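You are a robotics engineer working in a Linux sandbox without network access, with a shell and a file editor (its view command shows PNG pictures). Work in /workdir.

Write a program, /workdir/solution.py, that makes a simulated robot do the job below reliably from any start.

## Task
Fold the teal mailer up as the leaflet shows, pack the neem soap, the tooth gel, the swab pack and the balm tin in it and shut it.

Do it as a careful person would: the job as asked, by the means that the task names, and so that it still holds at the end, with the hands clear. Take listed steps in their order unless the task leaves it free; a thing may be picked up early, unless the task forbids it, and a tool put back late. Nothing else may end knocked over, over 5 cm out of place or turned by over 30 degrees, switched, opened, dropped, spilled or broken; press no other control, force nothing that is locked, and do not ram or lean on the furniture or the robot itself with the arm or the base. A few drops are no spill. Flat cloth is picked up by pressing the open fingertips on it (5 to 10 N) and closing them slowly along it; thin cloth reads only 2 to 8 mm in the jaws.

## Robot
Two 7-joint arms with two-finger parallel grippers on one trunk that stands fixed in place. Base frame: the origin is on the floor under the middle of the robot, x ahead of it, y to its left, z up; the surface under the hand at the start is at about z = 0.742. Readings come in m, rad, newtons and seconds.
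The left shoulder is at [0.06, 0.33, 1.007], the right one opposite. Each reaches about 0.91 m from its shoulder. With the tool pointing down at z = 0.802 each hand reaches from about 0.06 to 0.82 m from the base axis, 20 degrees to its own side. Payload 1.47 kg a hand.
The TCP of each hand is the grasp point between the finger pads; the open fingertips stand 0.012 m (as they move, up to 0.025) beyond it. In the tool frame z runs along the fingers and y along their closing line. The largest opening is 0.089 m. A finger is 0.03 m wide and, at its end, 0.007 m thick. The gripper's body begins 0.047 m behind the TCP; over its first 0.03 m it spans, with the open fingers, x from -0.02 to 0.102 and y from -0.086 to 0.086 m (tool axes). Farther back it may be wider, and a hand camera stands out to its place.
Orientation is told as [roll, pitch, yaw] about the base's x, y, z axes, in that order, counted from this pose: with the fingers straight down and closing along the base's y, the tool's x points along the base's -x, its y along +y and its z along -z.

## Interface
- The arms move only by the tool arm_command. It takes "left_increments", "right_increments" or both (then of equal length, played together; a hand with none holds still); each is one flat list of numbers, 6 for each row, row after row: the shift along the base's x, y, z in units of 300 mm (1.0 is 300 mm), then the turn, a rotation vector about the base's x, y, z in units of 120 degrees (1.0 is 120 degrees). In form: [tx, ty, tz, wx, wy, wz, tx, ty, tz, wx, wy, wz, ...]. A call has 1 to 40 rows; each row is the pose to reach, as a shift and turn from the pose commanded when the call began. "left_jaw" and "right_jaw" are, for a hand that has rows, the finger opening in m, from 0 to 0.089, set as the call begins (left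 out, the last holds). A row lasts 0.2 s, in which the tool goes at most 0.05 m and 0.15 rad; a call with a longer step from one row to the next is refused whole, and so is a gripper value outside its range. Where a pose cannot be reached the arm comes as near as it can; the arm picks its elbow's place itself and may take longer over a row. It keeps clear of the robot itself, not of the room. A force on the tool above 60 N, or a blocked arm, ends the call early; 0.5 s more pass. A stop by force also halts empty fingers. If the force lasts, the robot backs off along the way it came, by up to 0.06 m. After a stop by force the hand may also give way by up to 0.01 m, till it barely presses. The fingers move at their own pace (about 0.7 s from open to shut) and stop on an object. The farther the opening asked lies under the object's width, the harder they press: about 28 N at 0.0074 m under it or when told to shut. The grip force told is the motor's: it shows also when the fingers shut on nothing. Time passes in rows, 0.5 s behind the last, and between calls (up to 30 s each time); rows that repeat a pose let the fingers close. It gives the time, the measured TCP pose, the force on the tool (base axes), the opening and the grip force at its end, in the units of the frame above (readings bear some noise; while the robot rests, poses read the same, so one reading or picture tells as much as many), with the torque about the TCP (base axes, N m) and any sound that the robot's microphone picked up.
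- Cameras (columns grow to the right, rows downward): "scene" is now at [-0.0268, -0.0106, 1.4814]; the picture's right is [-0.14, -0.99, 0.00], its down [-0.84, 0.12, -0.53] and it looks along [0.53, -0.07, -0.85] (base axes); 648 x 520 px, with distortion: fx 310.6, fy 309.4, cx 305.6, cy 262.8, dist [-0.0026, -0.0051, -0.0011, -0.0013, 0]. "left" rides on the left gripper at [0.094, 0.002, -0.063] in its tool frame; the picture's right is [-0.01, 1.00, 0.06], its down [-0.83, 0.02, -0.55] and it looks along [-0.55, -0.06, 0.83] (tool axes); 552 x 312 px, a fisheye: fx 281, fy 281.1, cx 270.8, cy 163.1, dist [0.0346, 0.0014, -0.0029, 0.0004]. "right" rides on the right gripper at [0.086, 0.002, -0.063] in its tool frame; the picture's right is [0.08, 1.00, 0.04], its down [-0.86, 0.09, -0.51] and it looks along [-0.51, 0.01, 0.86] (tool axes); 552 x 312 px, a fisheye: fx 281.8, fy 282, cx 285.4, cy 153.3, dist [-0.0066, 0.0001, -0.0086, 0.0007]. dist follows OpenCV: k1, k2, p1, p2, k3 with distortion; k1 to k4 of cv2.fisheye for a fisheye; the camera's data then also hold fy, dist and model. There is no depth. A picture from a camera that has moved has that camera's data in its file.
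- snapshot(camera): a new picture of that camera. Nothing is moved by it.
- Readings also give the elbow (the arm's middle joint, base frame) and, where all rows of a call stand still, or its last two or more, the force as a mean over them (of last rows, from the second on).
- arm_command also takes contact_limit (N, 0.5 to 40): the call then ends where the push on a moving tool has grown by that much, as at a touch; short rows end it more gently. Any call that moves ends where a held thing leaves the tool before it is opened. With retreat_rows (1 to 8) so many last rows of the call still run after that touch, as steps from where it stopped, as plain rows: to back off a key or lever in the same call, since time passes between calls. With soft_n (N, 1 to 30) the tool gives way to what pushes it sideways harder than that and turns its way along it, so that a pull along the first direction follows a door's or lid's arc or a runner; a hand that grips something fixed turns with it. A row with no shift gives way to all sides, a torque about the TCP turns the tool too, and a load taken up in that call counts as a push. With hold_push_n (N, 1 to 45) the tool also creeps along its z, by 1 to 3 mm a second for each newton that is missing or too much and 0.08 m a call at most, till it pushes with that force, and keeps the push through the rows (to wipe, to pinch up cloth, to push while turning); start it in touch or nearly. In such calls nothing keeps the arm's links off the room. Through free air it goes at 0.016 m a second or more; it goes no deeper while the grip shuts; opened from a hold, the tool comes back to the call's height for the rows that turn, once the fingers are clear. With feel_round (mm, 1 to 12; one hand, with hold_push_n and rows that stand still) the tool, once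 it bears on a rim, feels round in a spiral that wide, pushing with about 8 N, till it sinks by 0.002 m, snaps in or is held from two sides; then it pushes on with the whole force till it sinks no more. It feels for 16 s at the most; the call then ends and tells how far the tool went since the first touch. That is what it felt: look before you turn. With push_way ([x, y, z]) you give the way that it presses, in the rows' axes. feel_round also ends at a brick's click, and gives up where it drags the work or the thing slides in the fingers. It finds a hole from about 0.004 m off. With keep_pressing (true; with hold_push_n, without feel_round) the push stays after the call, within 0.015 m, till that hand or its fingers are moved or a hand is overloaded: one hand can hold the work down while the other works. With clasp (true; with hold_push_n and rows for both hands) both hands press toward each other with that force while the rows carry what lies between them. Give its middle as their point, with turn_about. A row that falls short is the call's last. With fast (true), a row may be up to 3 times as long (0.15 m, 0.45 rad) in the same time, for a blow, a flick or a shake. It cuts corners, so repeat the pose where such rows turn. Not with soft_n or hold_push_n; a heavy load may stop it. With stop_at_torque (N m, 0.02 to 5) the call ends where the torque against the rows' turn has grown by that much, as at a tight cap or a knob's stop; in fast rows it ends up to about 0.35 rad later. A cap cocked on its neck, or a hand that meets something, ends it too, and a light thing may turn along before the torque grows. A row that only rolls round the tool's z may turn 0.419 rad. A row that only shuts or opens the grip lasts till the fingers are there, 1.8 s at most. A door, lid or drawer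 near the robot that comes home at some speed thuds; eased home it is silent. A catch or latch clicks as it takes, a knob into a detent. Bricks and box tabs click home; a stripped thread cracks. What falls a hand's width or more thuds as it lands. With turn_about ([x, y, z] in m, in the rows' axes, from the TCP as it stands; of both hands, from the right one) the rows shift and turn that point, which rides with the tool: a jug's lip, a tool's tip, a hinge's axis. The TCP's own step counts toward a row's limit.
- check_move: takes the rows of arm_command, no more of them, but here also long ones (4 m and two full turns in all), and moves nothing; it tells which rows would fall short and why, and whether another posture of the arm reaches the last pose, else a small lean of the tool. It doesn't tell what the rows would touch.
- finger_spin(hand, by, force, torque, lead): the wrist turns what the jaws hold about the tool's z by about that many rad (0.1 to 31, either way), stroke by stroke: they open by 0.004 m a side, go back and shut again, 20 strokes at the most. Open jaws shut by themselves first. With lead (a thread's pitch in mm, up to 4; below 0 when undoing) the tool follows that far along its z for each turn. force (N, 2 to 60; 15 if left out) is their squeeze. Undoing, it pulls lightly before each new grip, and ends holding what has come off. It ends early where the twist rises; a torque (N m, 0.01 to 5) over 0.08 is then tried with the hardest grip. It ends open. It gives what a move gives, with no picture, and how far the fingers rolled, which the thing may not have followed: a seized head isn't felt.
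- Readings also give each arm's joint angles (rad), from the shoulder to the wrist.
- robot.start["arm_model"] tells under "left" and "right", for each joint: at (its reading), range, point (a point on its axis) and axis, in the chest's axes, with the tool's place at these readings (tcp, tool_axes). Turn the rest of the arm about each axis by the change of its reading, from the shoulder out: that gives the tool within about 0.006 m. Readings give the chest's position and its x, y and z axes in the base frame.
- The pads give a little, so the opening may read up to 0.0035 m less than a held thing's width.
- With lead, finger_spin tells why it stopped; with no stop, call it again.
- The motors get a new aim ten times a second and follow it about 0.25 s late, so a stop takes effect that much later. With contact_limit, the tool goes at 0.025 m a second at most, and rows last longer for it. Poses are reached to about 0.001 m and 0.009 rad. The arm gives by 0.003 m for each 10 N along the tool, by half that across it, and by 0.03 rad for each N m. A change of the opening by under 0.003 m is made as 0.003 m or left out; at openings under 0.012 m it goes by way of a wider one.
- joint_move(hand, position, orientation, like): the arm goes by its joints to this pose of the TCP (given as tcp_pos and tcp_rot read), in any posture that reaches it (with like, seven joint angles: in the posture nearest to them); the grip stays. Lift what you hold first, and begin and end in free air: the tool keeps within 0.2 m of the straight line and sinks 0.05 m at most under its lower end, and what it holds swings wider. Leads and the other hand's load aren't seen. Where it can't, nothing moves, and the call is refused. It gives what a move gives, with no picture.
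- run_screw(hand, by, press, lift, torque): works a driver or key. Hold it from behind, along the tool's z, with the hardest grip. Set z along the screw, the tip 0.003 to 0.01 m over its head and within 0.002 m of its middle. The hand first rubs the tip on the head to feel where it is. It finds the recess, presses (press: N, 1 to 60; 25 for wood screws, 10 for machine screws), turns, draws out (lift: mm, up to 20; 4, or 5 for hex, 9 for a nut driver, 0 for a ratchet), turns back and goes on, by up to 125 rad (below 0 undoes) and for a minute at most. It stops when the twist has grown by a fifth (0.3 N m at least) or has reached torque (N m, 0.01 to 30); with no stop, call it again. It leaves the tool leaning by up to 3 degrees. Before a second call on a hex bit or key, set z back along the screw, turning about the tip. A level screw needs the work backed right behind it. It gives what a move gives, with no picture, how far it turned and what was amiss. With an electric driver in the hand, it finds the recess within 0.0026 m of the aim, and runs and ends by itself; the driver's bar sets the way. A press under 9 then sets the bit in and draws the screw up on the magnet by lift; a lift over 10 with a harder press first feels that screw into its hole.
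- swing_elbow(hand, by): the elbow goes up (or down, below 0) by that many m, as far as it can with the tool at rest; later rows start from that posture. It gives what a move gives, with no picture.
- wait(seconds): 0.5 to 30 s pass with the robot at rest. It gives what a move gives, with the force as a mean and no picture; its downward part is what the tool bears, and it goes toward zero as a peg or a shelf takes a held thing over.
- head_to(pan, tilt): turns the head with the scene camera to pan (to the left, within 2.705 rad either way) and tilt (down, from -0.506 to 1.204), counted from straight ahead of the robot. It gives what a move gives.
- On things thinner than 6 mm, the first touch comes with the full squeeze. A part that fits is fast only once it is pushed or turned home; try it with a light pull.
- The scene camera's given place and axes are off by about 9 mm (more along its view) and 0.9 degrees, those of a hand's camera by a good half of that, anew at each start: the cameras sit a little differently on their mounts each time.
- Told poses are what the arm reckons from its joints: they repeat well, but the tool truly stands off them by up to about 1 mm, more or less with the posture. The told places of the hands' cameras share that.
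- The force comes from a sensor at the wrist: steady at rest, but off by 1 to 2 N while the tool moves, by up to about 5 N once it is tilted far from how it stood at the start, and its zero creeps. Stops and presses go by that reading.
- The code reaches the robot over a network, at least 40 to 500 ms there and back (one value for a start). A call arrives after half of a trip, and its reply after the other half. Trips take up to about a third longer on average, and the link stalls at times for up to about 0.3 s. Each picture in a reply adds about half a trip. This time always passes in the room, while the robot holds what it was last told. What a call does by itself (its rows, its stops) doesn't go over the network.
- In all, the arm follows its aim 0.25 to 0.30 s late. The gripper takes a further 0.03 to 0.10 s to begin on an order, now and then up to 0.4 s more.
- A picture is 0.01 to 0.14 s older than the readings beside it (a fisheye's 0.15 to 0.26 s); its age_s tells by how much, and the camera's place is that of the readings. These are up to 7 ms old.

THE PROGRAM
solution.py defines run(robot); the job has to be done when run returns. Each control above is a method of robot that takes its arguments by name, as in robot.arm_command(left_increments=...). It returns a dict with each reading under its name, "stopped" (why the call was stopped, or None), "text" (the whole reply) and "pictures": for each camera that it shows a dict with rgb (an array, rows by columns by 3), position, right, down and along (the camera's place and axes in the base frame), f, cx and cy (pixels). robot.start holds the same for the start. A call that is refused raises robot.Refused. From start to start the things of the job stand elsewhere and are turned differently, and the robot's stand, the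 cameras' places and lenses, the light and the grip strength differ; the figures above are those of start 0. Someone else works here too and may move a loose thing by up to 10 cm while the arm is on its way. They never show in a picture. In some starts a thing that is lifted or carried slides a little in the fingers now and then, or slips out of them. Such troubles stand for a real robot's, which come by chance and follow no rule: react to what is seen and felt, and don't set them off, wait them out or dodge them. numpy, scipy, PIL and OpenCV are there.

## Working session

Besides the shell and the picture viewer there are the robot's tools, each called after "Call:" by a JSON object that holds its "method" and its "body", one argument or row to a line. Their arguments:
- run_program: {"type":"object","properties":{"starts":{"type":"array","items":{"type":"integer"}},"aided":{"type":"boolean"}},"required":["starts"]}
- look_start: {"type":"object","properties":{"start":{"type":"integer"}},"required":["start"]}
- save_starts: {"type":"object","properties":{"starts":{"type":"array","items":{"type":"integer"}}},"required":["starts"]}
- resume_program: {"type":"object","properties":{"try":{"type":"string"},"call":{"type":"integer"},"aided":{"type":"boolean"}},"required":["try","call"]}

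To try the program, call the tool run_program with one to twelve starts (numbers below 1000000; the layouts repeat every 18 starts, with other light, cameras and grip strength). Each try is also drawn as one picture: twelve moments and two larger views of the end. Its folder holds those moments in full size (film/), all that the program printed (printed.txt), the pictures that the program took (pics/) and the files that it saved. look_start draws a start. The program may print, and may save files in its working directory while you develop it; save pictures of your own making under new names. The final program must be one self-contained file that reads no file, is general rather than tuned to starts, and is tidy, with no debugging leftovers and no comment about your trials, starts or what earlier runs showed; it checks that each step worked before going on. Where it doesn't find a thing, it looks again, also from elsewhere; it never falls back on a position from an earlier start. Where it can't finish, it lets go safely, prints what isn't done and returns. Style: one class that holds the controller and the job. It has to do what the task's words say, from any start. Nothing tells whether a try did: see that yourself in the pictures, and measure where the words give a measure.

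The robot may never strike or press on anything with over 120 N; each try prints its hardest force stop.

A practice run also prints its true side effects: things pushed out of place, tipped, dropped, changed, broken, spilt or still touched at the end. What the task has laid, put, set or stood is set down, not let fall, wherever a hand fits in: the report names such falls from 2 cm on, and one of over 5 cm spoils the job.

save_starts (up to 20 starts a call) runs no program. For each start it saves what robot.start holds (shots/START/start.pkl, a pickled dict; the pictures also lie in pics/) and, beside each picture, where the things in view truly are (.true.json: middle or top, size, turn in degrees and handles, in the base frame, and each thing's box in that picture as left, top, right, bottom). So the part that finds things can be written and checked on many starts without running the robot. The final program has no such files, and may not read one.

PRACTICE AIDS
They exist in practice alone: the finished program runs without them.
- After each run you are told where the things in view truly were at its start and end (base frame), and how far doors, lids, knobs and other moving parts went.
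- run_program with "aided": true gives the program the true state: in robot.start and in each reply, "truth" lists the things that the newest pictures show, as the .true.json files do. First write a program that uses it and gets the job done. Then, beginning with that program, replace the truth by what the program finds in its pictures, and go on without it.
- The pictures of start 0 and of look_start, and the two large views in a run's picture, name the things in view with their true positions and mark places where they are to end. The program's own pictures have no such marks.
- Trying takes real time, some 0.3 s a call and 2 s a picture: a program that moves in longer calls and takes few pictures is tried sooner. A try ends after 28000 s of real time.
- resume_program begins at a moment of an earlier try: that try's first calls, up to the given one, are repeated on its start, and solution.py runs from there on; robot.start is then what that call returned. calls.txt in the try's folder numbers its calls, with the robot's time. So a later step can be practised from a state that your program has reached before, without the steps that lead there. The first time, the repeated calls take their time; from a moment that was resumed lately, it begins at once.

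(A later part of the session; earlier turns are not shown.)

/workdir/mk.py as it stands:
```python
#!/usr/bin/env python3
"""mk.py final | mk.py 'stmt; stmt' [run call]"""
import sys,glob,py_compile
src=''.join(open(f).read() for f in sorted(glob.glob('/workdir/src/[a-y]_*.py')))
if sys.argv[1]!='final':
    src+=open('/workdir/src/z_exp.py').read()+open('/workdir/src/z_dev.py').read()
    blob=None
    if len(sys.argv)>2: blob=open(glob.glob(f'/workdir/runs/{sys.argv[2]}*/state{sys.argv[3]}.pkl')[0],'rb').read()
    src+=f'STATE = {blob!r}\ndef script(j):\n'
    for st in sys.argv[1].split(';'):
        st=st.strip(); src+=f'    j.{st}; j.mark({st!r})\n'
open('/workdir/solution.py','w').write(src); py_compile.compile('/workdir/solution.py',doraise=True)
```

```bash
cd /workdir && cat src/e_goods.py
```

```text
    # ------------------------------------------------------------------ handling goods

    def find_goods(self, names):
        """Rough poses of goods on the table, by the head camera and, for those it misses, the hand cameras."""
        self.stand_back()
        goods = self.spot_goods(self.snap("scene"), names)
        for s, x in ((RIGHT, 420), (LEFT, 420), (RIGHT, 560), (LEFT, 560)):
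            if len(goods) < len(names):
                self.swing(s, pose((x, -300 * s, self.table + 280), -25 * s * Z) @ DOWN)
                self.go(s, jaw=OPEN, hold=2)
                goods = {**self.spot_goods(self.snap(HANDS[s]), names), **goods}
                self.stand_back(s)
        for name in names:
            if name not in goods:
                raise RuntimeError(f"the {name} was not found")
        return goods

    @staticmethod
    def viewpoint(good, yaw, lean, aside=0):
        return good @ pose(turn=yaw * Z) @ tool(aside, -1.5 * lean, 95, lean=(0, -lean), opening=OPEN)

    def reachable(self, s, good, yaw, lean):
        """Whether a hand can both look at a good and grip it in this way."""
        goals = self.viewpoint(good, yaw, lean), good @ pose(turn=yaw * Z) @ tool(0, -lean, 8, lean=(0, -lean))
        return all(miss < 1 and 0.35 < joints[3] < 2.8 and abs(joints[6]) < 2.9
                   for joints, miss in (self.posture(s, goal) for goal in goals))

    def in_mailer(self, good):
        return self.is_tray() and np.all(abs((np.linalg.inv(self.box) @ good)[:2, 3]) < (SIDE, END))

    def near_lid(self, good):
        return self.is_tray() and abs((np.linalg.inv(self.box) @ good)[0, 3]) < 270

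    def room_for_fingers(self, name, goods, yaw):
        """The gap from the open fingers, at this yaw round a good, to the other goods and the mailer's walls."""
        def beyond(place, half):
            return (abs(apply(np.linalg.inv(place) @ goods[name] @ pose(turn=yaw * Z), fingers)[:, :2]) - half).max(axis=1)

        out = np.abs(cos_sin(yaw) if name != TIN else U[:2]) @ self.sizes[name][:2] / 2
        fingers = [(side * (out + u), v * FINGER_HALF, 0)
                   for side in (1, -1) for u in np.linspace(4, 7 + FINGER_SHANK, 4) for v in (-1, 0, 1)]
        walls = abs(beyond(self.box, (SIDE_MIDDLE, END))).min() - BOARD / 2 if self.is_tray() else np.inf
        gaps = [beyond(place, self.sizes[other][:2] / 2).min() for other, place in goods.items() if other != name]
        return min(15, walls, *gaps)

    def look_at(self, s, name, good, yaw, lean):
        """A good's exact pose and size by a hand camera, from another side if it has moved or glares."""
        fits = []
        for aside, enough in zip((0, 70, -70, 0, 70, -70), np.linspace(0.75, 0.45, 6)):
            view = self.viewpoint(good, yaw, lean, aside)
            if self.posture(s, view)[1] > 1:
                continue
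            if self.near_lid(good):  # straight there, and leaning away from the lid
                self.go(s, about(good[:3, 3], 15 * self.box[:3, 0]) @ view)
            else:
                self.swing(s, view)
            self.go(s, jaw=OPEN, hold=2)
            shot = self.snap(HANDS[s])
            seen = self.spot_goods(shot, [name], good[2, 3] - self.table).get(name)
            if seen is None:
                continue
            turn = 0 if name == TIN else (heading(seen) - heading(good) + 90) % 180 - 90
            seen = pose(seen[:3, 3] - good[:3, 3]) @ good @ pose(turn=turn * Z)
            fit = self.fit_good(shot, name, seen, (6, 6, 0, 0, 0, 10, 5))
            moved = np.linalg.norm(between(good, fit[0])[0]) > 15
            fits = [fit] if moved else [*fits, fit]
            good, size, share = max(fits, key=lambda each: each[2])
            if share > enough and not moved:
                return good, size
        raise RuntimeError(f"the {name} could not be made out")

    def pick(self, s, name, good, grip):
        """Take a good and lift it a little; returns its pose in the hand.

        grip is (yaw, lean toward the camera, shift toward the camera, depth of the fingertips).
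        """
        yaw, lean, offset, depth = grip
        good, size = self.look_at(s, name, good, yaw, lean)
        width = size[0] if name == TIN or yaw % 180 == 0 else size[1]
        grasp = good @ pose(turn=yaw * Z) @ tool(0, -offset, size[2] - depth, lean=(0, -lean), opening=width)
        self.go(s, pose(25 * Z) @ grasp, jaw=width + 14)
        self.reach(s, grasp)
        self.sizes[name] = size * (Z + (U + V) * np.clip(self.squeeze(s, name, width) / width, 0.94, 1.06))
        self.carrying = s
        self.go(s, pose((62 if self.in_mailer(good) else 30) * Z) @ grasp, step=12, hold=1)
        return np.linalg.inv(grasp) @ good

    def grip_force(self, s):
        return self.reading[HANDS[s] + "_grip_force"]

    def squeeze(self, s, name, width):
        """Close the jaws until they hold a good, and return its width.

        Their least step could crush a light carton, so they back off and close a little farther each time.
        """
        soft = name in (SWABS, GEL)
        jaw, step = min(1.03 * width + 2, OPEN - JAW_STEP), 0.5 if soft else JAW_STEP
        while jaw > width - (6 if soft else 10):
            self.go(s, jaw=jaw, hold=3)
            if self.opening(s) > jaw + 2 and self.grip_force(s) < 1:
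                self.go(s, hold=3)
            if self.grip_force(s) > (1.25 if soft else 8):
                return self.opening(s) + 0.5
            if soft:
                if self.grip_force(s) > 0.35:
                    step = 0.2
                self.go(s, jaw=jaw + JAW_STEP + 1, hold=1)
            jaw -= step
        raise RuntimeError(f"the jaws did not take the {name}")

    def release(self, s, by):
        if self.carrying == s:
            self.carrying = None
        self.go(s, jaw=self.opening(s) + by, hold=2)

    def parking_space(self, name, goods):
        """For each cell of GRID, how much room a good lying there leaves to the work and to the other goods."""
        x, y = GRID[..., 0], GRID[..., 1]
        ahead = x - self.bench()[0, 3]
        taken = (abs(y) < 270) | ((y < 0) & (y > -350) & (ahead > 150))
        for box in self.route()[::3]:
            taken |= cv2.dilate(self.footprint(box), np.ones((11, 11))) > 0
        radius = {key: np.linalg.norm(size[:2]) / 2 for key, size in self.sizes.items()}
        room = CELL * cv2.distanceTransform((~taken).astype(np.uint8), cv2.DIST_L2, 5)
        for other, place in goods.items():
            if other != name:
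                room = np.minimum(room, np.hypot(x - place[0, 3], y - place[1, 3]) - radius[other] - 20)
        stretch = np.hypot(x - SHOULDERS[LEFT][0], abs(y) - SHOULDERS[LEFT][1])
        return np.min([room - radius[name], stretch - 350, 610 - stretch], axis=0)

    def park(self, name, goods):
        """Put a good aside on the nearest bare spot that is out of the way."""
        good = goods[name]
        s = LEFT if good[1, 3] > 0 else RIGHT
        view = cv2.GaussianBlur(self.from_above(self.snap("scene"), 0), (0, 0), 1)
        rough = cv2.morphologyEx(view, cv2.MORPH_GRADIENT, np.ones((3, 3))).max(axis=2) > 0.12 * view.max(axis=2)
        way = np.linalg.norm(GRID[..., :2] - good[:2, 3], axis=2)
        bare = CELL * cv2.distanceTransform((~rough | (way < 70)).astype(np.uint8), cv2.DIST_L2, 5) > 60
        inward = GRID[..., 0] - self.edge(GRID[..., 1])
        at_hand = (abs(inward - 200) < 135) & (abs(GRID[..., 1] + 400 * s) < 115)
        free = bare & at_hand & (self.parking_space(name, goods) > 12)
        if not free.any():
            raise RuntimeError(f"there is no room to put the {name} aside")
        shift = (GRID[free][way[free].argmin()] - good[:3, 3]) * (1, 1, 0)
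        yaws = {TIN: range(0, 360, 30), SOAP: (90, 270, 0, 180)}.get(name, (90, 270))
        yaws = sorted(yaws, key=lambda yaw: abs((heading(good) + yaw + 90 * s + 180) % 360 - 180) / 90
                      - self.room_for_fingers(name, goods, yaw))
        grips = ((yaw, lean, 0, 12 - abs(lean) / 8) for lean in (0, 25, -25) for yaw in yaws
                 if self.reachable(s, good, yaw, lean) and self.reachable(s, pose(shift) @ good, yaw, lean))
        grip = next(grips, None)
        if grip is None:
            raise RuntimeError(f"the {name} is out of reach")
        held = self.pick(s, name, good, grip)
        shift += (good[:3, 3] - (self.aim[s] @ held)[:3, 3]) * (1, 1, 0)
        self.go(s, pose(shift) @ self.aim[s], step=25)
        self.go(s, pose(-30 * Z) @ self.aim[s], step=6)
        self.release(s, 12)
        self.go(s, pose(90 * Z) @ self.aim[s])

    def make_room(self, names):
        """Put aside each good that lies in the way of the work or is hard to get at."""
        for _ in range(3 * len(names)):
            goods = self.find_goods(names)
            cells = {name: tuple(np.round((place[:2, 3] - GRID[0, 0, :2]) / CELL).astype(int))
                     for name, place in goods.items()}
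            awkward = [name for name in names if self.parking_space(name, goods)[cells[name]] < 0]
            if not awkward:
                return goods
            self.park(min(awkward, key=lambda name: self.parking_space(name, {})[cells[name]]), goods)
        raise RuntimeError("the goods could not be put aside")
```

```bash
cd /workdir && ls runs/077_start309/state*; ./mk.py 'tray(459); part(10)' 077_start309 33
```

```text
runs/077_start309/state33.pkl
```

Call:
{"method": "resume_program", "body": {
  "try": "076_start309",
  "call": 459,
  "aided": true
}}

```text
start 309: the program ran to its end; ended at 1389 s after 241 calls; force stops 0; side effects: none; picture: runs/081_start309/film.png
truly, at the start (base frame, m): teal mailer middle [0.452, 0.055, 0.734], turned -78.0 degrees; neem soap middle [0.404, -0.347, 0.742], turned 142.0 degrees; teal mailer inside top [0.456, 0.056, 0.736], turned -78.0 degrees; tooth gel middle [0.389, -0.229, 0.743], turned 40.0 degrees; swab pack middle [0.589, 0.31, 0.742], turned -95.0 degrees; balm tin middle [0.431, 0.344, 0.742], turned 116.0 degrees; teal mailer left inner wall middle [0.414, 0.229, 0.734], turned to 0.0 degrees (shut 90.0, open 0.0); teal mailer left wall top middle [0.419, 0.202, 0.734], turned to 0.0 degrees (shut 90.0, open 0.0); teal mailer left outer wall middle [0.425, 0.175, 0.734], turned to 0.0 degrees (shut 90.0, open 0.0); teal mailer left back ear middle [0.501, 0.186, 0.734], turned to 0.0 degrees (shut 90.0, open 0.0); teal mailer left front ear middle [0.353, 0.154, 0.734], turned to -0.0 degrees (shut 90.0, open 0.0); teal mailer left lid wing middle [0.579, 0.19, 0.734], turned to 0.0 degrees (shut 90.0, open 0.0); teal mailer right inner wall middle [0.49, -0.119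, 0.734], turned to 0.0 degrees (shut 90.0, open 0.0); teal mailer right wall top middle [0.484, -0.092, 0.734], turned to 0.0 degrees (shut 90.0, open 0.0); teal mailer right front ear middle [0.403, -0.076, 0.734], turned to -0.0 degrees (shut 90.0, open 0.0); teal mailer right outer wall middle [0.478, -0.065, 0.734], turned to -0.0 degrees (shut 90.0, open 0.0)
truly, at the end (base frame, m): teal mailer inside top [0.481, 0.002, 0.736], turned -89.0 degrees; teal mailer left wall top middle [0.475, 0.097, 0.784], turned to 90.5 degrees (shut 90.0, open 0.0); teal mailer right wall top middle [0.479, -0.093, 0.783], turned to 91.0 degrees (shut 90.0, open 0.0); teal mailer left outer wall middle [0.475, 0.1, 0.759], turned to 89.4 degrees (shut 90.0, open 0.0); teal mailer right outer wall middle [0.479, -0.097, 0.759], turned to 89.4 degrees (shut 90.0, open 0.0); teal mailer left inner wall middle [0.475, 0.093, 0.759], turned to 88.7 degrees (shut 90.0, open 0.0); teal mailer right inner wall middle [0.479, -0.09, 0.759], turned to 88.1 degrees (shut 90.0, open 0.0); teal mailer right lid wing middle [0.479, -0.085, 0.764], turned to 89.5 degrees (shut 90.0, open 0.0)
truly, parts that move: teal mailer left inner wall turns from 90 (shut) to 0 (open) degrees: 0 at the start, 0 to 109.6 on the way, 88.7 at the end; teal mailer left wall top turns from 90 (shut) to 0 (open) degrees: 0 at the start, -0.2 to 98.6 on the way, 90.5 at the end; teal mailer left outer wall turns from 90 (shut) to 0 (open) degrees: 0 at the start, -0.1 to 90.6 on the way, 89.4 at the end; teal mailer left back ear turns from 90 (shut) to 0 (open) degrees: 0 at the start, -71.4 to 157.9 on the way, 89.4 at the end; teal mailer left front ear turns from 90 (shut) to 0 (open) degrees: -0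 at the start, -26.5 to 152.5 on the way, 89.4 at the end; teal mailer left lid wing turns from 90 (shut) to 0 (open) degrees: 0 at the start, 0 to 152.4 on the way, 91 at the end; teal mailer right inner wall turns from 90 (shut) to 0 (open) degrees: 0 at the start, 0 to 108.2 on the way, 88.1 at the end; teal mailer right wall top turns from 90 (shut) to 0 (open) degrees: 0 at the start, 0 to 98.7 on the way, 91 at the end
```

```bash
cd /workdir && grep -nE '^##|LETGO|trying|Stopped|folded, packed|good ' runs/081_start309/log.txt | cut -c1-190; G=1 ./lx 081_start309 459 500 150 | head -60; grep -E 'tuck_lid' runs/081_start309/log.txt | cut -c1-150
```

```text
1:## tray(459) call 459 t=910
19:  good 479 balm tin err [ 3.7 -0.6  0.5] -87.5 t0 size err [ 0.  0. -1.] share 0.89
28:  good 488 balm tin err [ 4.2  0.6 -0.2] -87.1 t0 size err [ 0.4  0.4 -1. ] share 0.75
37:  good 497 neem soap err [ 3.1 -0.1  1.5] -0.1 t0 size err [-2. -2.  1.] share 1.00
38:  good 497 swab pack err [ 2.5 -2.9  0.5] -0.9 t0 size err [-6. -3.  0.] share 0.82
39:  good 497 balm tin err [ 3.7 -1.5  0.5] -87.6 t0 size err [ 0.4  0.4 -1. ] share 0.75
41:## pack balm tin call 498 t=975
59:  good 518 tooth gel err [0.4 0.5 0.5] -1.0 t0 size err [-1.7 -0.6  0. ] share 0.91
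78:  good 537 tooth gel err [ 3.8 -1.9  0.2] 2.9 t0 size err [3.6 0.9 0. ] share 0.65
87:  good 546 neem soap err [ 0.7 -0.5  1.5] -1.2 t0 size err [-2. -2.  1.] share 0.98
88:  good 546 tooth gel err [-0.2 -1.2  0.5] -0.5 t0 size err [3.6 0.9 0. ] share 0.82
89:  good 546 swab pack err [-1.1 -2.6  0.5] -1.0 t0 size err [-6. -3.  0.] share 0.98
90:  good 546 balm tin err [ 1.1 -1.5  0.5] 47.8 t0 size err [ 0.4  0.4 -1. ] share 0.92
92:## pack tooth gel call 547 t=1058
94:## reseat call 548 t=1058
123:## fold_flap call 580 t=1122
151:## fold_wing 1 call 609 t=1175
180:## fold_wing -1 call 639 t=1231
232:## shut_lid call 698 t=1376
235:## stand_back call 700 t=1389
236:The mailer is folded, packed and shut.
237:## part(10) call 700 t=1389
238:## end call 700 t=1389
460 find_goods joint R[398,-129,235]w0g23 M[-5,0,1]y1t0 neem[-38,30,12]y0t0 swab[39,31,12]y0t0 balm[-131,2,9]y-66t0 Lfe=89 Liw=89 Low=89 Lwt=90 Rfe=89
  locate 462 [471.9   2] -0.0 91 err [ 1.9 -2] -1.0 [90] 
  locate 463 [471.9   2] 0.0 90 err [ 1.9 -2] -1.0 [90] 
464 take_front joint R[230,0,120]w0g23 BW=90 FW=90 Rbe=89
465 take_front R[230,0,119]w22 
  locate 466 [471.9   2] 0.0 90 err [ 1.9 -2] -1.0 [90] 
467 take_front R[30,-52,69]w22 
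468 take_front R[29,-52,35]w22 
469 take_front R[30,-52,35]w3g25 balm[-132,-2,9]y-65t0 
  locate 470 [474.2   2] -1.1 61 err [ 2.2 -1] -1.1 [90] 
471 take_front R[31,-53,37]F[0,-3,10]w3g25 
472 leave_front R[31,-54,35]w22 
473 leave_front R[229,0,118]w22 
  locate 474 [469.  -83] 0.1 91 err [ 1.  -1] -0.9 [90] 
475 find_goods joint R[315,-129,235]w22 
477 look_at L[-219,-21,83]w59 Lbe=89
478 look_at L[-219,-23,92]w88 
  good 479 balm tin err [ 3.7 -0.6  0] -87.5 t0 size err [ 0.  0. -1.] share 0.89
480 pick L[-219,4,34]w62 
481 pick L[-219,4,9]w62 
482 squeeze L[-219,4,7]w51 
483 squeeze L[-219,4,6]w48 
484 squeeze L[-219,4,6]w48g17 
485 pick L[-219,4,36]w48g16 
486 stow L[-229,-20,37]w48g16 
  locate 487 [469.  -83] 0.1 91 err [ 1.  -1] -0.9 [90] 
  good 488 balm tin err [ 4.2  0.6 -0] -87.1 t0 size err [ 0.4  0.4 -1. ] share 0.75
489 stow L[45,-16,72]w48g16 balm[47,-18,75]y87t0 
490 stow L[45,-16,34]w48g16 balm[46,-18,37]y87t0 
491 stow L[49,-16,34]w48g16 balm[50,-18,37]y87t0 
492 stow L[49,-15,10]w48g16 balm[50,-18,12]y87t0 
493 release L[49,-15,10]w53 
494 stow L[49,-16,86]w53 
495 contents L[-10,-20,189]w0g22 
496 contents L[-10,-9,189]w0g22 
  good 497 neem soap err [ 3.1 -0.1  1] -0.1 t0 size err [-2. -2.  1.] share 1.00
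  good 497 swab pack err [ 2.5 -2.9  0] -0.9 t0 size err [-6. -3.  0.] share 0.82
  good 497 balm tin err [ 3.7 -1.5  0] -87.6 t0 size err [ 0.4  0.4 -1. ] share 0.75
498 contents L[-230,-0,120]w0g22 M[-1,-4,1]y1t0 
## pack balm tin call 498 t=975
499 find_goods joint L[-483,-127,235]w0g21 
  locate 501 [469.1 -85] 0.2 85 err [ 1.1 -2] -0.8 [90] M[-3,-1,1]y1t0 
  locate 502 [469.2 -85] 0.1 85 err [ 1.2 -2] -0.9 [90] 
662 tuck_lid:1419 joint L[-233.7,5.3,130.0]F[0,0,0]w88g0 
663 tuck_lid:1419 arm_c L[0.8,91.2,32.8]F[0,0,0]w56g0 
664 tuck_lid:1420 arm_c L[0.6,68.2,26.5]F[0,0,0]w56g0 
665 tuck_lid:1421 joint R[200.6,-37.4,180.7]F[0,0,-1]w88g0 
667 tuck_lid:1423 arm_c R[-0.0,-38.1,119.7]F[0,0,-1]w50g0 
668 tuck_lid:1425 arm_c R[-0.2,-55.1,82.1]F[0,0,0]w50g0 M[1,-3,1]y0t0 LID=63
669 tuck_lid:1426 arm_c L[-0.0,71.3,27.0]F[-1,5,0]w56g1 R[-0.3,-20.9,60.9]F[3,-7,8]w52g3 M[1,3,1]y2t0 LID=75 TUCK=109
670 tuck_lid:1431 arm_c L[1.3,69.5,26.6]F[0,2,0]w56g1 R[-0.3,-20.7,63.5]F[1,-3,2]w50g5 M[1,0,1]y1t0 LID=70
671 tuck_lid:1431 arm_c R[0.2,-23.4,63.4]F[1,0,2]w56g0 TUCK=101
672 tuck_lid:1431 arm_c R[0.1,-26.8,65.2]F[1,0,3]w62g1 LID=72
673 tuck_lid:1431 arm_c R[-0.1,-30.4,66.4]F[1,1,2]w68g1 LID=75
674 tuck_lid:1432 arm_c R[-0.2,-31.9,53.6]F[1,0,2]w68g1 LID=92 TUCK=88
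677 tuck_lid:1434 arm_c L[-231.1,0.9,121.9]F[0,0,0]w56g0 
```

```bash
cd /workdir; for f in src/[a-y]_*.py; do echo "$f: first=[$(head -1 $f | cut -c1-30)] last=[$(tail -1 $f | cut -c1-30)]"; done; ./mk.py final; awk 'prev=="" && $0=="" {print NR} {prev=$0}' solution.py; awk 'length>125 {print NR": "length}' solution.py; wc -l solution.py
```

```text
src/a_head.py: first=["""Fold a flat roll-end mailer] last=[]
src/b_motion.py: first=[    # ------------------------] last=[        self.go(s, *path, self]
src/c_vision.py: first=[    # ------------------------] last=[]
src/d_survey.py: first=[    def find_edge(self, shot):] last=[        self.locate(*states, h]
src/e_goods.py: first=[    # ------------------------] last=[]
src/f_slide.py: first=[    # ------------------------] last=[        raise RuntimeError("th]
src/g_fold.py: first=[] last=[        self.angles.update(dic]
src/h_pack.py: first=[] last=[            raise RuntimeError]
src/i_shut.py: first=[] last=[            raise RuntimeError]
src/y_job.py: first=[] last=[    MailerJob(robot).run()]
68
76
81
85
91
96
100
104
109
112
121
1526
1528 solution.py
```

```bash
cd /workdir && grep -n -B2 -A1 -- '# ------' solution.py | cut -c1-110
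```

```text
141-        self.carrying = None                                 # the hand that holds a good
142-
143:    # ------------------------------------------------------------------ motion
144-
--
276-    def withdraw(self, s, *path):
277-        self.go(s, *path, self.beside(s, (self.aim[s], *path)[-1]))
278:    # ------------------------------------------------------------------ vision
279-
--
590-        return (*unpack(best), share)
591-
592:    # ------------------------------------------------------------------ survey
593-
--
677-        self.move({s: [self.aim[s]] for s in HANDS}, dict.fromkeys(HANDS, OPEN), hold=2)
678-        self.locate(*states, hands=HANDS)
679:    # ------------------------------------------------------------------ handling goods
680-
--
848-        raise RuntimeError("the goods could not be put aside")
849-
850:    # ------------------------------------------------------------------ sliding the flat blank
851-
--
927-        raise RuntimeError("the blank could not be brought to the table's edge")
928-
929:    # ------------------------------------------------------------------ folding the tray
930-
--
1173-        self.angles.update(dict.fromkeys(["front", "back", ("front ear", s), ("back ear", s)], 90))
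1174-
1175:    # ------------------------------------------------------------------ packing
1176-
--
1303-            raise RuntimeError(f"the {name} is not in the mailer")
1304-
1305:    # ------------------------------------------------------------------ the lid
1306-
--
1470-            raise RuntimeError("the lid does not stay shut")
1471-
1472:    # ------------------------------------------------------------------ the job
1473-
```

```bash
cd /workdir && echo >> src/b_motion.py && echo >> src/d_survey.py && ./mk.py final && grep -n -B1 -- '# ------' solution.py | grep -v '# ---' | tr '\n' ' '; cp solution.py tmp/final_082.py; python3 -m pyflakes solution.py 2>&1 | head
```

```text
142- -- 278- -- 592- -- 680- -- 851- -- 930- -- 1176- -- 1306- -- 1473- 
python3.13: No module named pyflakes
```

Call:
{"method": "run_program", "body": {
  "starts": [312,313,314,315,316,317,318,319,320,321,322,323]
}}

```text
start 312: the program ran to its end; ended at 1310 s after 659 calls; force stops 0; side effects: none; picture: runs/082_start312/film.png
truly, at the start (base frame, m): teal mailer middle [0.462, 0.136, 0.746], turned 169.0 degrees; neem soap middle [0.602, 0.314, 0.754], turned -34.0 degrees; teal mailer inside top [0.461, 0.132, 0.747], turned 169.0 degrees; tooth gel middle [0.405, 0.323, 0.755], turned 139.0 degrees; swab pack middle [0.516, -0.207, 0.754], turned 153.0 degrees; balm tin middle [0.351, -0.258, 0.753], turned -73.0 degrees; teal mailer tuck flap middle [0.421, -0.085, 0.746], turned to -0.0 degrees (shut 90.0, open 0.0); teal mailer lid middle [0.434, -0.014, 0.746], turned to -0.0 degrees (shut 90.0, open 0.0); teal mailer left lid wing middle [0.536, -0.035, 0.746], turned to 0.0 degrees (shut 90.0, open 0.0); teal mailer back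 wall middle [0.448, 0.06, 0.746], turned to -0.0 degrees (shut 90.0, open 0.0); teal mailer right lid wing middle [0.331, 0.004, 0.746], turned to 0.0 degrees (shut 90.0, open 0.0); teal mailer left back ear middle [0.564, 0.04, 0.746], turned to 0.0 degrees (shut 90.0, open 0.0); teal mailer right back ear middle [0.332, 0.083, 0.746], turned to 0.0 degrees (shut 90.0, open 0.0); teal mailer left outer wall middle [0.583, 0.113, 0.746], turned to -0.0 degrees (shut 90.0, open 0.0); teal mailer right front ear middle [0.36, 0.231, 0.746], turned to -0.0 degrees (shut 90.0, open 0.0); teal mailer left wall top middle [0.61, 0.108, 0.746], turned to 0.0 degrees (shut 90.0, open 0.0)
truly, at the end (base frame, m): teal mailer middle [0.471, -0.004, 0.746], turned -89.0 degrees; teal mailer inside top [0.475, -0.004, 0.747], turned -89.0 degrees; teal mailer right wall top middle [0.473, -0.099, 0.795], turned to 90.9 degrees (shut 90.0, open 0.0); teal mailer right front ear middle [0.443, -0.1, 0.769], turned to 89.4 degrees (shut 90.0, open 0.0); teal mailer left wall top middle [0.469, 0.091, 0.795], turned to 90.5 degrees (shut 90.0, open 0.0); teal mailer right outer wall middle [0.473, -0.102, 0.771], turned to 89.4 degrees (shut 90.0, open 0.0); teal mailer left outer wall middle [0.469, 0.095, 0.771], turned to 89.4 degrees (shut 90.0, open 0.0); teal mailer right inner wall middle [0.473, -0.095, 0.771], turned to 88.2 degrees (shut 90.0, open 0.0); teal mailer right lid wing middle [0.473, -0.091, 0.775], turned to 90.3 degrees (shut 90.0, open 0.0); teal mailer left inner wall middle [0.469, 0.087, 0.771], turned to 88.6 degrees (shut 90.0, open 0.0)
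truly, parts that move: teal mailer tuck flap turns from 90 (shut) to 0 (open) degrees: -0 at the start, -0 to 110.8 on the way, 87.9 at the end; teal mailer lid turns from 90 (shut) to 0 (open) degrees: -0 at the start, -3.3 to 91.5 on the way, 91.5 at the end; teal mailer left lid wing turns from 90 (shut) to 0 (open) degrees: 0 at the start, 0 to 155 on the way, 90.3 at the end; teal mailer back wall turns from 90 (shut) to 0 (open) degrees: -0 at the start, -0 to 159 on the way, 91.1 at the end; teal mailer right lid wing turns from 90 (shut) to 0 (open) degrees: 0 at the start, 0 to 153.5 on the way, 90.3 at the end; teal mailer left back ear turns from 90 (shut) to 0 (open) degrees: 0 at the start, -64 to 159.8 on the way, 89.4 at the end; teal mailer right back ear turns from 90 (shut) to 0 (open) degrees: 0 at the start, -64 to 160.3 on the way, 89.4 at the end; teal mailer left outer wall turns from 90 (shut) to 0 (open) degrees: -0 at the start, -0 to 90.6 on the way, 89.4 at the end
stopped in row 12 (right hand): the held thing left the tool; the commanded pose is now the measured one; trying again
The mailer is folded, packed and shut.

start 313: the program ran to its end; ended at 1114 s after 613 calls; force stops 0; side effects: none; picture: runs/082_start313/film.png
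truly, at the start (base frame, m): teal mailer middle [0.523, 0.037, 0.749], turned -119.0 degrees; neem soap middle [0.715, 0.269, 0.757], turned 110.0 degrees; teal mailer inside top [0.527, 0.035, 0.75], turned -119.0 degrees; tooth gel middle [0.549, 0.265, 0.757], turned 90.0 degrees; swab pack middle [0.467, -0.315, 0.757], turned 147.0 degrees; balm tin middle [0.661, -0.312, 0.757], turned 76.0 degrees; teal mailer left front ear middle [0.513, 0.177, 0.749], turned to -0.0 degrees (shut 90.0, open 0.0); teal mailer front wall middle [0.456, 0.074, 0.749], turned to -0.0 degrees (shut 90.0, open 0.0); teal mailer right lid wing middle [0.608, -0.128, 0.749], turned to 0.0 degrees (shut 90.0, open 0.0); teal mailer right back ear middle [0.533, -0.102, 0.749], turned to 0.0 degrees (shut 90.0, open 0.0); teal mailer right inner wall middle [0.438, -0.119, 0.749], turned to 0.0 degrees (shut 90.0, open 0.0); teal mailer right wall top middle [0.451, -0.095, 0.749], turned to 0.0 degrees (shut 90.0, open 0.0); teal mailer left outer wall middle [0.582, 0.145, 0.749], turned to -0.0 degrees (shut 90.0, open 0.0); teal mailer right outer wall middle [0.464, -0.071, 0.749], turned to 0.0 degrees (shut 90.0, open 0.0); teal mailer left wall top middle [0.595, 0.17, 0.749], turned to 0.0 degrees (shut 90.0, open 0.0); teal mailer left inner wall middle [0.608, 0.194, 0.749], turned to 0.0 degrees (shut 90.0, open 0.0)
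truly, at the end (base frame, m): teal mailer inside top [0.495, -0.001, 0.75], turned -88.0 degrees; teal mailer left wall top middle [0.488, 0.094, 0.798], turned to 93.2 degrees (shut 90.0, open 0.0); teal mailer right wall top middle [0.494, -0.096, 0.798], turned to 92.3 degrees (shut 90.0, open 0.0); teal mailer left outer wall middle [0.487, 0.097, 0.774], turned to 89.4 degrees (shut 90.0, open 0.0); teal mailer right outer wall middle [0.494, -0.1, 0.774], turned to 89.4 degrees (shut 90.0, open 0.0); teal mailer left inner wall middle [0.488, 0.09, 0.774], turned to 86.0 degrees (shut 90.0, open 0.0); teal mailer right inner wall middle [0.494, -0.093, 0.774], turned to 86.9 degrees (shut 90.0, open 0.0); teal mailer right lid wing middle [0.494, -0.088, 0.778], turned to 91.2 degrees (shut 90.0, open 0.0)
truly, parts that move: teal mailer left front ear turns from 90 (shut) to 0 (open) degrees: -0 at the start, -23.8 to 152.3 on the way, 89.4 at the end; teal mailer front wall turns from 90 (shut) to 0 (open) degrees: -0 at the start, -0 to 144.7 on the way, 89.3 at the end; teal mailer right lid wing turns from 90 (shut) to 0 (open) degrees: 0 at the start, 0 to 153.1 on the way, 91.2 at the end; teal mailer right back ear turns from 90 (shut) to 0 (open) degrees: 0 at the start, -36.6 to 154.1 on the way, 89.4 at the end; teal mailer right inner wall turns from 90 (shut) to 0 (open) degrees: 0 at the start, 0 to 108.8 on the way, 86.9 at the end; teal mailer right wall top turns from 90 (shut) to 0 (open) degrees: 0 at the start, 0 to 98.3 on the way, 92.3 at the end; teal mailer left outer wall turns from 90 (shut) to 0 (open) degrees: -0 at the start, -0.1 to 90.6 on the way, 89.4 at the end; teal mailer right outer wall turns from 90 (shut) to 0 (open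) degrees: 0 at the start, 0 to 90.6 on the way, 89.4 at the end
The mailer is folded, packed and shut.

start 314: the program ran to its end; ended at 1146 s after 625 calls; force stops 0; side effects: none; picture: runs/082_start314/film.png
truly, at the start (base frame, m): teal mailer middle [0.424, -0.01, 0.748], turned -100.0 degrees; neem soap middle [0.438, 0.278, 0.756], turned 152.0 degrees; teal mailer inside top [0.428, -0.011, 0.749], turned -100.0 degrees; tooth gel middle [0.451, -0.266, 0.756], turned -178.0 degrees; swab pack middle [0.518, 0.429, 0.755], turned 98.0 degrees; balm tin middle [0.615, -0.248, 0.755], turned -75.0 degrees; teal mailer right lid wing middle [0.557, -0.139, 0.748], turned to 0.0 degrees (shut 90.0, open 0.0); teal mailer right back ear middle [0.478, -0.139, 0.748], turned to 0.0 degrees (shut 90.0, open 0.0); teal mailer left inner wall middle [0.454, 0.166, 0.748], turned to 0.0 degrees (shut 90.0, open 0.0); teal mailer right inner wall middle [0.393, -0.186, 0.748], turned to 0.0 degrees (shut 90.0, open 0.0); teal mailer right wall top middle [0.398, -0.159, 0.748], turned to 0.0 degrees (shut 90.0, open 0.0); teal mailer left wall top middle [0.449, 0.139, 0.748], turned to 0.0 degrees (shut 90.0, open 0.0); teal mailer right outer wall middle [0.403, -0.131, 0.748], turned to 0.0 degrees (shut 90.0, open 0.0); teal mailer lid middle [0.574, -0.036, 0.748], turned to -0.0 degrees (shut 90.0, open 0.0); teal mailer left outer wall middle [0.445, 0.111, 0.748], turned to 0.0 degrees (shut 90.0, open 0.0); teal mailer left back ear middle [0.518, 0.093, 0.748], turned to 0.0 degrees (shut 90.0, open 0.0)
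truly, at the end (base frame, m): teal mailer inside top [0.473, 0.0, 0.749], turned -90.0 degrees; teal mailer right wall top middle [0.47, -0.096, 0.797], turned to 92.4 degrees (shut 90.0, open 0.0); teal mailer left wall top middle [0.468, 0.095, 0.797], turned to 92.5 degrees (shut 90.0, open 0.0); teal mailer right outer wall middle [0.47, -0.099, 0.772], turned to 89.4 degrees (shut 90.0, open 0.0); teal mailer left outer wall middle [0.468, 0.098, 0.772], turned to 89.4 degrees (shut 90.0, open 0.0); teal mailer right inner wall middle [0.47, -0.092, 0.772], turned to 86.8 degrees (shut 90.0, open 0.0); teal mailer left inner wall middle [0.468, 0.091, 0.772], turned to 86.7 degrees (shut 90.0, open 0.0); teal mailer right lid wing middle [0.47, -0.087, 0.777], turned to 90.4 degrees (shut 90.0, open 0.0)
truly, parts that move: teal mailer right lid wing turns from 90 (shut) to 0 (open) degrees: 0 at the start, 0 to 151.8 on the way, 90.4 at the end; teal mailer right back ear turns from 90 (shut) to 0 (open) degrees: 0 at the start, -42.6 to 154.7 on the way, 89.4 at the end; teal mailer left inner wall turns from 90 (shut) to 0 (open) degrees: 0 at the start, 0 to 108.4 on the way, 86.7 at the end; teal mailer right inner wall turns from 90 (shut) to 0 (open) degrees: 0 at the start, 0 to 109 on the way, 86.8 at the end; teal mailer right wall top turns from 90 (shut) to 0 (open) degrees: 0 at the start, 0 to 98.5 on the way, 92.4 at the end; teal mailer left wall top turns from 90 (shut) to 0 (open) degrees: 0 at the start, -0.2 to 98.3 on the way, 92.5 at the end; teal mailer right outer wall turns from 90 (shut) to 0 (open) degrees: 0 at the start, 0 to 90.6 on the way, 89.4 at the end; teal mailer lid turns from 90 (shut) to 0 (open) degrees: -0 at the start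, -3.1 to 91.5 on the way, 91.5 at the end
The mailer is folded, packed and shut.

start 315: the program ran to its end; ended at 1429 s after 624 calls; force stops 0; side effects: none; picture: runs/082_start315/film.png
truly, at the start (base frame, m): teal mailer middle [0.522, -0.137, 0.746], turned -70.0 degrees; neem soap middle [0.527, 0.197, 0.755], turned -113.0 degrees; teal mailer inside top [0.526, -0.136, 0.747], turned -70.0 degrees; tooth gel middle [0.425, -0.309, 0.754], turned 147.0 degrees; swab pack middle [0.48, 0.288, 0.754], turned 142.0 degrees; balm tin middle [0.476, -0.411, 0.753], turned 56.0 degrees; teal mailer right inner wall middle [0.583, -0.305, 0.746], turned to 0.0 degrees (shut 90.0, open 0.0); teal mailer right wall top middle [0.574, -0.279, 0.746], turned to 0.0 degrees (shut 90.0, open 0.0); teal mailer right outer wall middle [0.564, -0.253, 0.746], turned to -0.0 degrees (shut 90.0, open 0.0); teal mailer right front ear middle [0.491, -0.273, 0.746], turned to -0.0 degrees (shut 90.0, open 0.0); teal mailer left inner wall middle [0.462, 0.03, 0.746], turned to 0.0 degrees (shut 90.0, open 0.0); teal mailer right back ear middle [0.633, -0.222, 0.746], turned to 0.0 degrees (shut 90.0, open 0.0); teal mailer left wall top middle [0.471, 0.005, 0.746], turned to 0.0 degrees (shut 90.0, open 0.0); teal mailer left outer wall middle [0.48, -0.021, 0.746], turned to -0.0 degrees (shut 90.0, open 0.0); teal mailer left back ear middle [0.553, -0.001, 0.746], turned to 0.0 degrees (shut 90.0, open 0.0); teal mailer left front ear middle [0.411, -0.052, 0.746], turned to -0.0 degrees (shut 90.0, open 0.0)
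truly, at the end (base frame, m): teal mailer inside top [0.474, -0.002, 0.747], turned -89.0 degrees; teal mailer right wall top middle [0.472, -0.098, 0.795], turned to 92.9 degrees (shut 90.0, open 0.0); teal mailer left wall top middle [0.469, 0.093, 0.795], turned to 91.1 degrees (shut 90.0, open 0.0); teal mailer right outer wall middle [0.472, -0.101, 0.771], turned to 89.4 degrees (shut 90.0, open 0.0); teal mailer left outer wall middle [0.469, 0.096, 0.771], turned to 89.4 degrees (shut 90.0, open 0.0); teal mailer right inner wall middle [0.472, -0.094, 0.771], turned to 86.3 degrees (shut 90.0, open 0.0); teal mailer right lid wing middle [0.472, -0.09, 0.775], turned to 89.5 degrees (shut 90.0, open 0.0); teal mailer left inner wall middle [0.469, 0.089, 0.771], turned to 88.0 degrees (shut 90.0, open 0.0)
truly, parts that move: teal mailer right inner wall turns from 90 (shut) to 0 (open) degrees: 0 at the start, 0 to 99.5 on the way, 86.3 at the end; teal mailer right wall top turns from 90 (shut) to 0 (open) degrees: 0 at the start, 0 to 98.2 on the way, 92.9 at the end; teal mailer right outer wall turns from 90 (shut) to 0 (open) degrees: -0 at the start, -0 to 90.6 on the way, 89.4 at the end; teal mailer right front ear turns from 90 (shut) to 0 (open) degrees: -0 at the start, -21.2 to 154.2 on the way, 89.4 at the end; teal mailer left inner wall turns from 90 (shut) to 0 (open) degrees: 0 at the start, 0 to 108.8 on the way, 88 at the end; teal mailer right back ear turns from 90 (shut) to 0 (open) degrees: 0 at the start, -51.5 to 157.9 on the way, 89.4 at the end; teal mailer left wall top turns from 90 (shut) to 0 (open) degrees: 0 at the start, -0.5 to 98.1 on the way, 91.1 at the end; teal mailer left outer wall turns from 90 (shut) to 0 (open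) degrees: -0 at the start, -0 to 90.6 on the way, 89.4 at the end
The mailer is folded, packed and shut.

start 316: the program ran to its end; ended at 1174 s after 650 calls; force stops 0; side effects: none; picture: runs/082_start316/film.png
truly, at the start (base frame, m): teal mailer middle [0.495, -0.023, 0.742], turned -108.0 degrees; neem soap middle [0.632, 0.183, 0.75], turned 157.0 degrees; teal mailer inside top [0.499, -0.025, 0.744], turned -108.0 degrees; tooth gel middle [0.448, -0.344, 0.752], turned 131.0 degrees; swab pack middle [0.538, -0.39, 0.75], turned -88.0 degrees; balm tin middle [0.464, 0.22, 0.75], turned 68.0 degrees; teal mailer left front ear middle [0.461, 0.112, 0.742], turned to -0.0 degrees (shut 90.0, open 0.0); teal mailer front wall middle [0.423, 0.001, 0.742], turned to -0.0 degrees (shut 90.0, open 0.0); teal mailer right inner wall middle [0.439, -0.192, 0.742], turned to 0.0 degrees (shut 90.0, open 0.0); teal mailer left outer wall middle [0.534, 0.093, 0.742], turned to -0.0 degrees (shut 90.0, open 0.0); teal mailer left wall top middle [0.543, 0.12, 0.742], turned to 0.0 degrees (shut 90.0, open 0.0); teal mailer right wall top middle [0.448, -0.166, 0.742], turned to 0.0 degrees (shut 90.0, open 0.0); teal mailer left inner wall middle [0.552, 0.146, 0.742], turned to 0.0 degrees (shut 90.0, open 0.0); teal mailer right outer wall middle [0.457, -0.14, 0.742], turned to -0.0 degrees (shut 90.0, open 0.0); teal mailer right front ear middle [0.387, -0.111, 0.742], turned to -0.0 degrees (shut 90.0, open 0.0); teal mailer right back ear middle [0.53, -0.159, 0.742], turned to 0.0 degrees (shut 90.0, open 0.0)
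truly, at the end (base frame, m): teal mailer inside top [0.476, -0.001, 0.744], turned -87.0 degrees; teal mailer left wall top middle [0.467, 0.094, 0.791], turned to 90.3 degrees (shut 90.0, open 0.0); teal mailer right wall top middle [0.477, -0.097, 0.791], turned to 92.4 degrees (shut 90.0, open 0.0); teal mailer right front ear middle [0.447, -0.098, 0.766], turned to 89.4 degrees (shut 90.0, open 0.0); teal mailer left outer wall middle [0.467, 0.097, 0.767], turned to 89.4 degrees (shut 90.0, open 0.0); teal mailer right outer wall middle [0.477, -0.1, 0.767], turned to 89.4 degrees (shut 90.0, open 0.0); teal mailer left inner wall middle [0.467, 0.09, 0.767], turned to 88.9 degrees (shut 90.0, open 0.0); teal mailer right inner wall middle [0.476, -0.093, 0.767], turned to 86.7 degrees (shut 90.0, open 0.0); teal mailer right lid wing middle [0.476, -0.088, 0.771], turned to 90.1 degrees (shut 90.0, open 0.0)
truly, parts that move: teal mailer left front ear turns from 90 (shut) to 0 (open) degrees: -0 at the start, -22.9 to 154.1 on the way, 89.4 at the end; teal mailer front wall turns from 90 (shut) to 0 (open) degrees: -0 at the start, -0 to 144.4 on the way, 89.4 at the end; teal mailer right inner wall turns from 90 (shut) to 0 (open) degrees: 0 at the start, 0 to 109 on the way, 86.7 at the end; teal mailer left outer wall turns from 90 (shut) to 0 (open) degrees: -0 at the start, -0 to 90.6 on the way, 89.4 at the end; teal mailer left wall top turns from 90 (shut) to 0 (open) degrees: 0 at the start, -0.2 to 98.3 on the way, 90.3 at the end; teal mailer right wall top turns from 90 (shut) to 0 (open) degrees: 0 at the start, 0 to 98.4 on the way, 92.4 at the end; teal mailer left inner wall turns from 90 (shut) to 0 (open) degrees: 0 at the start, 0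 to 109.5 on the way, 88.9 at the end; teal mailer right outer wall turns from 90 (shut) to 0 (open) degrees: -0 at the start, -0 to 90.5 on the way, 89.4 at the end
the jaws did not take the neem soap; trying again
The mailer is folded, packed and shut.

start 317: the program ran to its end; ended at 1271 s after 630 calls; force stops 0; side effects: none; picture: runs/082_start317/film.png
truly, at the start (base frame, m): teal mailer middle [0.612, 0.01, 0.746], turned 114.0 degrees; neem soap middle [0.496, 0.353, 0.754], turned 29.0 degrees; teal mailer inside top [0.609, 0.009, 0.747], turned 114.0 degrees; tooth gel middle [0.605, 0.283, 0.754], turned 81.0 degrees; swab pack middle [0.683, -0.278, 0.753], turned 5.0 degrees; balm tin middle [0.51, -0.364, 0.753], turned -120.0 degrees; teal mailer right inner wall middle [0.539, 0.173, 0.746], turned to 0.0 degrees (shut 90.0, open 0.0); teal mailer right back ear middle [0.495, 0.086, 0.746], turned to 0.0 degrees (shut 90.0, open 0.0); teal mailer right wall top middle [0.55, 0.148, 0.746], turned to 0.0 degrees (shut 90.0, open 0.0); teal mailer right lid wing middle [0.429, 0.042, 0.746], turned to 0.0 degrees (shut 90.0, open 0.0); teal mailer tuck flap middle [0.408, -0.082, 0.746], turned to -0.0 degrees (shut 90.0, open 0.0); teal mailer left lid wing middle [0.515, -0.148, 0.746], turned to 0.0 degrees (shut 90.0, open 0.0); teal mailer right outer wall middle [0.562, 0.122, 0.746], turned to 0.0 degrees (shut 90.0, open 0.0); teal mailer lid middle [0.473, -0.052, 0.746], turned to -0.0 degrees (shut 90.0, open 0.0); teal mailer left back ear middle [0.592, -0.128, 0.746], turned to 0.0 degrees (shut 90.0, open 0.0); teal mailer back wall middle [0.542, -0.022, 0.746], turned to -0.0 degrees (shut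 90.0, open 0.0)
truly, at the end (base frame, m): teal mailer inside top [0.509, -0.001, 0.747], turned -87.0 degrees; teal mailer left wall top middle [0.501, 0.094, 0.795], turned to 89.7 degrees (shut 90.0, open 0.0); teal mailer right wall top middle [0.509, -0.096, 0.795], turned to 91.9 degrees (shut 90.0, open 0.0); teal mailer right front ear middle [0.479, -0.097, 0.769], turned to 89.4 degrees (shut 90.0, open 0.0); teal mailer left outer wall middle [0.5, 0.097, 0.771], turned to 89.4 degrees (shut 90.0, open 0.0); teal mailer right outer wall middle [0.509, -0.099, 0.771], turned to 89.4 degrees (shut 90.0, open 0.0); teal mailer left inner wall middle [0.501, 0.09, 0.771], turned to 89.4 degrees (shut 90.0, open 0.0); teal mailer right inner wall middle [0.509, -0.092, 0.771], turned to 87.2 degrees (shut 90.0, open 0.0); teal mailer right lid wing middle [0.509, -0.087, 0.775], turned to 92.0 degrees (shut 90.0, open 0.0)
truly, parts that move: teal mailer right inner wall turns from 90 (shut) to 0 (open) degrees: 0 at the start, 0 to 108.6 on the way, 87.2 at the end; teal mailer right back ear turns from 90 (shut) to 0 (open) degrees: 0 at the start, -50.6 to 155.1 on the way, 89.4 at the end; teal mailer right wall top turns from 90 (shut) to 0 (open) degrees: 0 at the start, 0 to 98.3 on the way, 91.9 at the end; teal mailer right lid wing turns from 90 (shut) to 0 (open) degrees: 0 at the start, 0 to 154.5 on the way, 92 at the end; teal mailer tuck flap turns from 90 (shut) to 0 (open) degrees: -0 at the start, -0 to 106.2 on the way, 87.9 at the end; teal mailer left lid wing turns from 90 (shut) to 0 (open) degrees: 0 at the start, 0 to 154.4 on the way, 91.8 at the end; teal mailer right outer wall turns from 90 (shut) to 0 (open) degrees: 0 at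 the start, -0.1 to 90.6 on the way, 89.4 at the end; teal mailer lid turns from 90 (shut) to 0 (open) degrees: -0 at the start, -3.7 to 91.5 on the way, 91.5 at the end
The mailer is folded, packed and shut.

start 318: the program ran to its end; ended at 1187 s after 646 calls; force stops 0; side effects: none; picture: runs/082_start318/film.png
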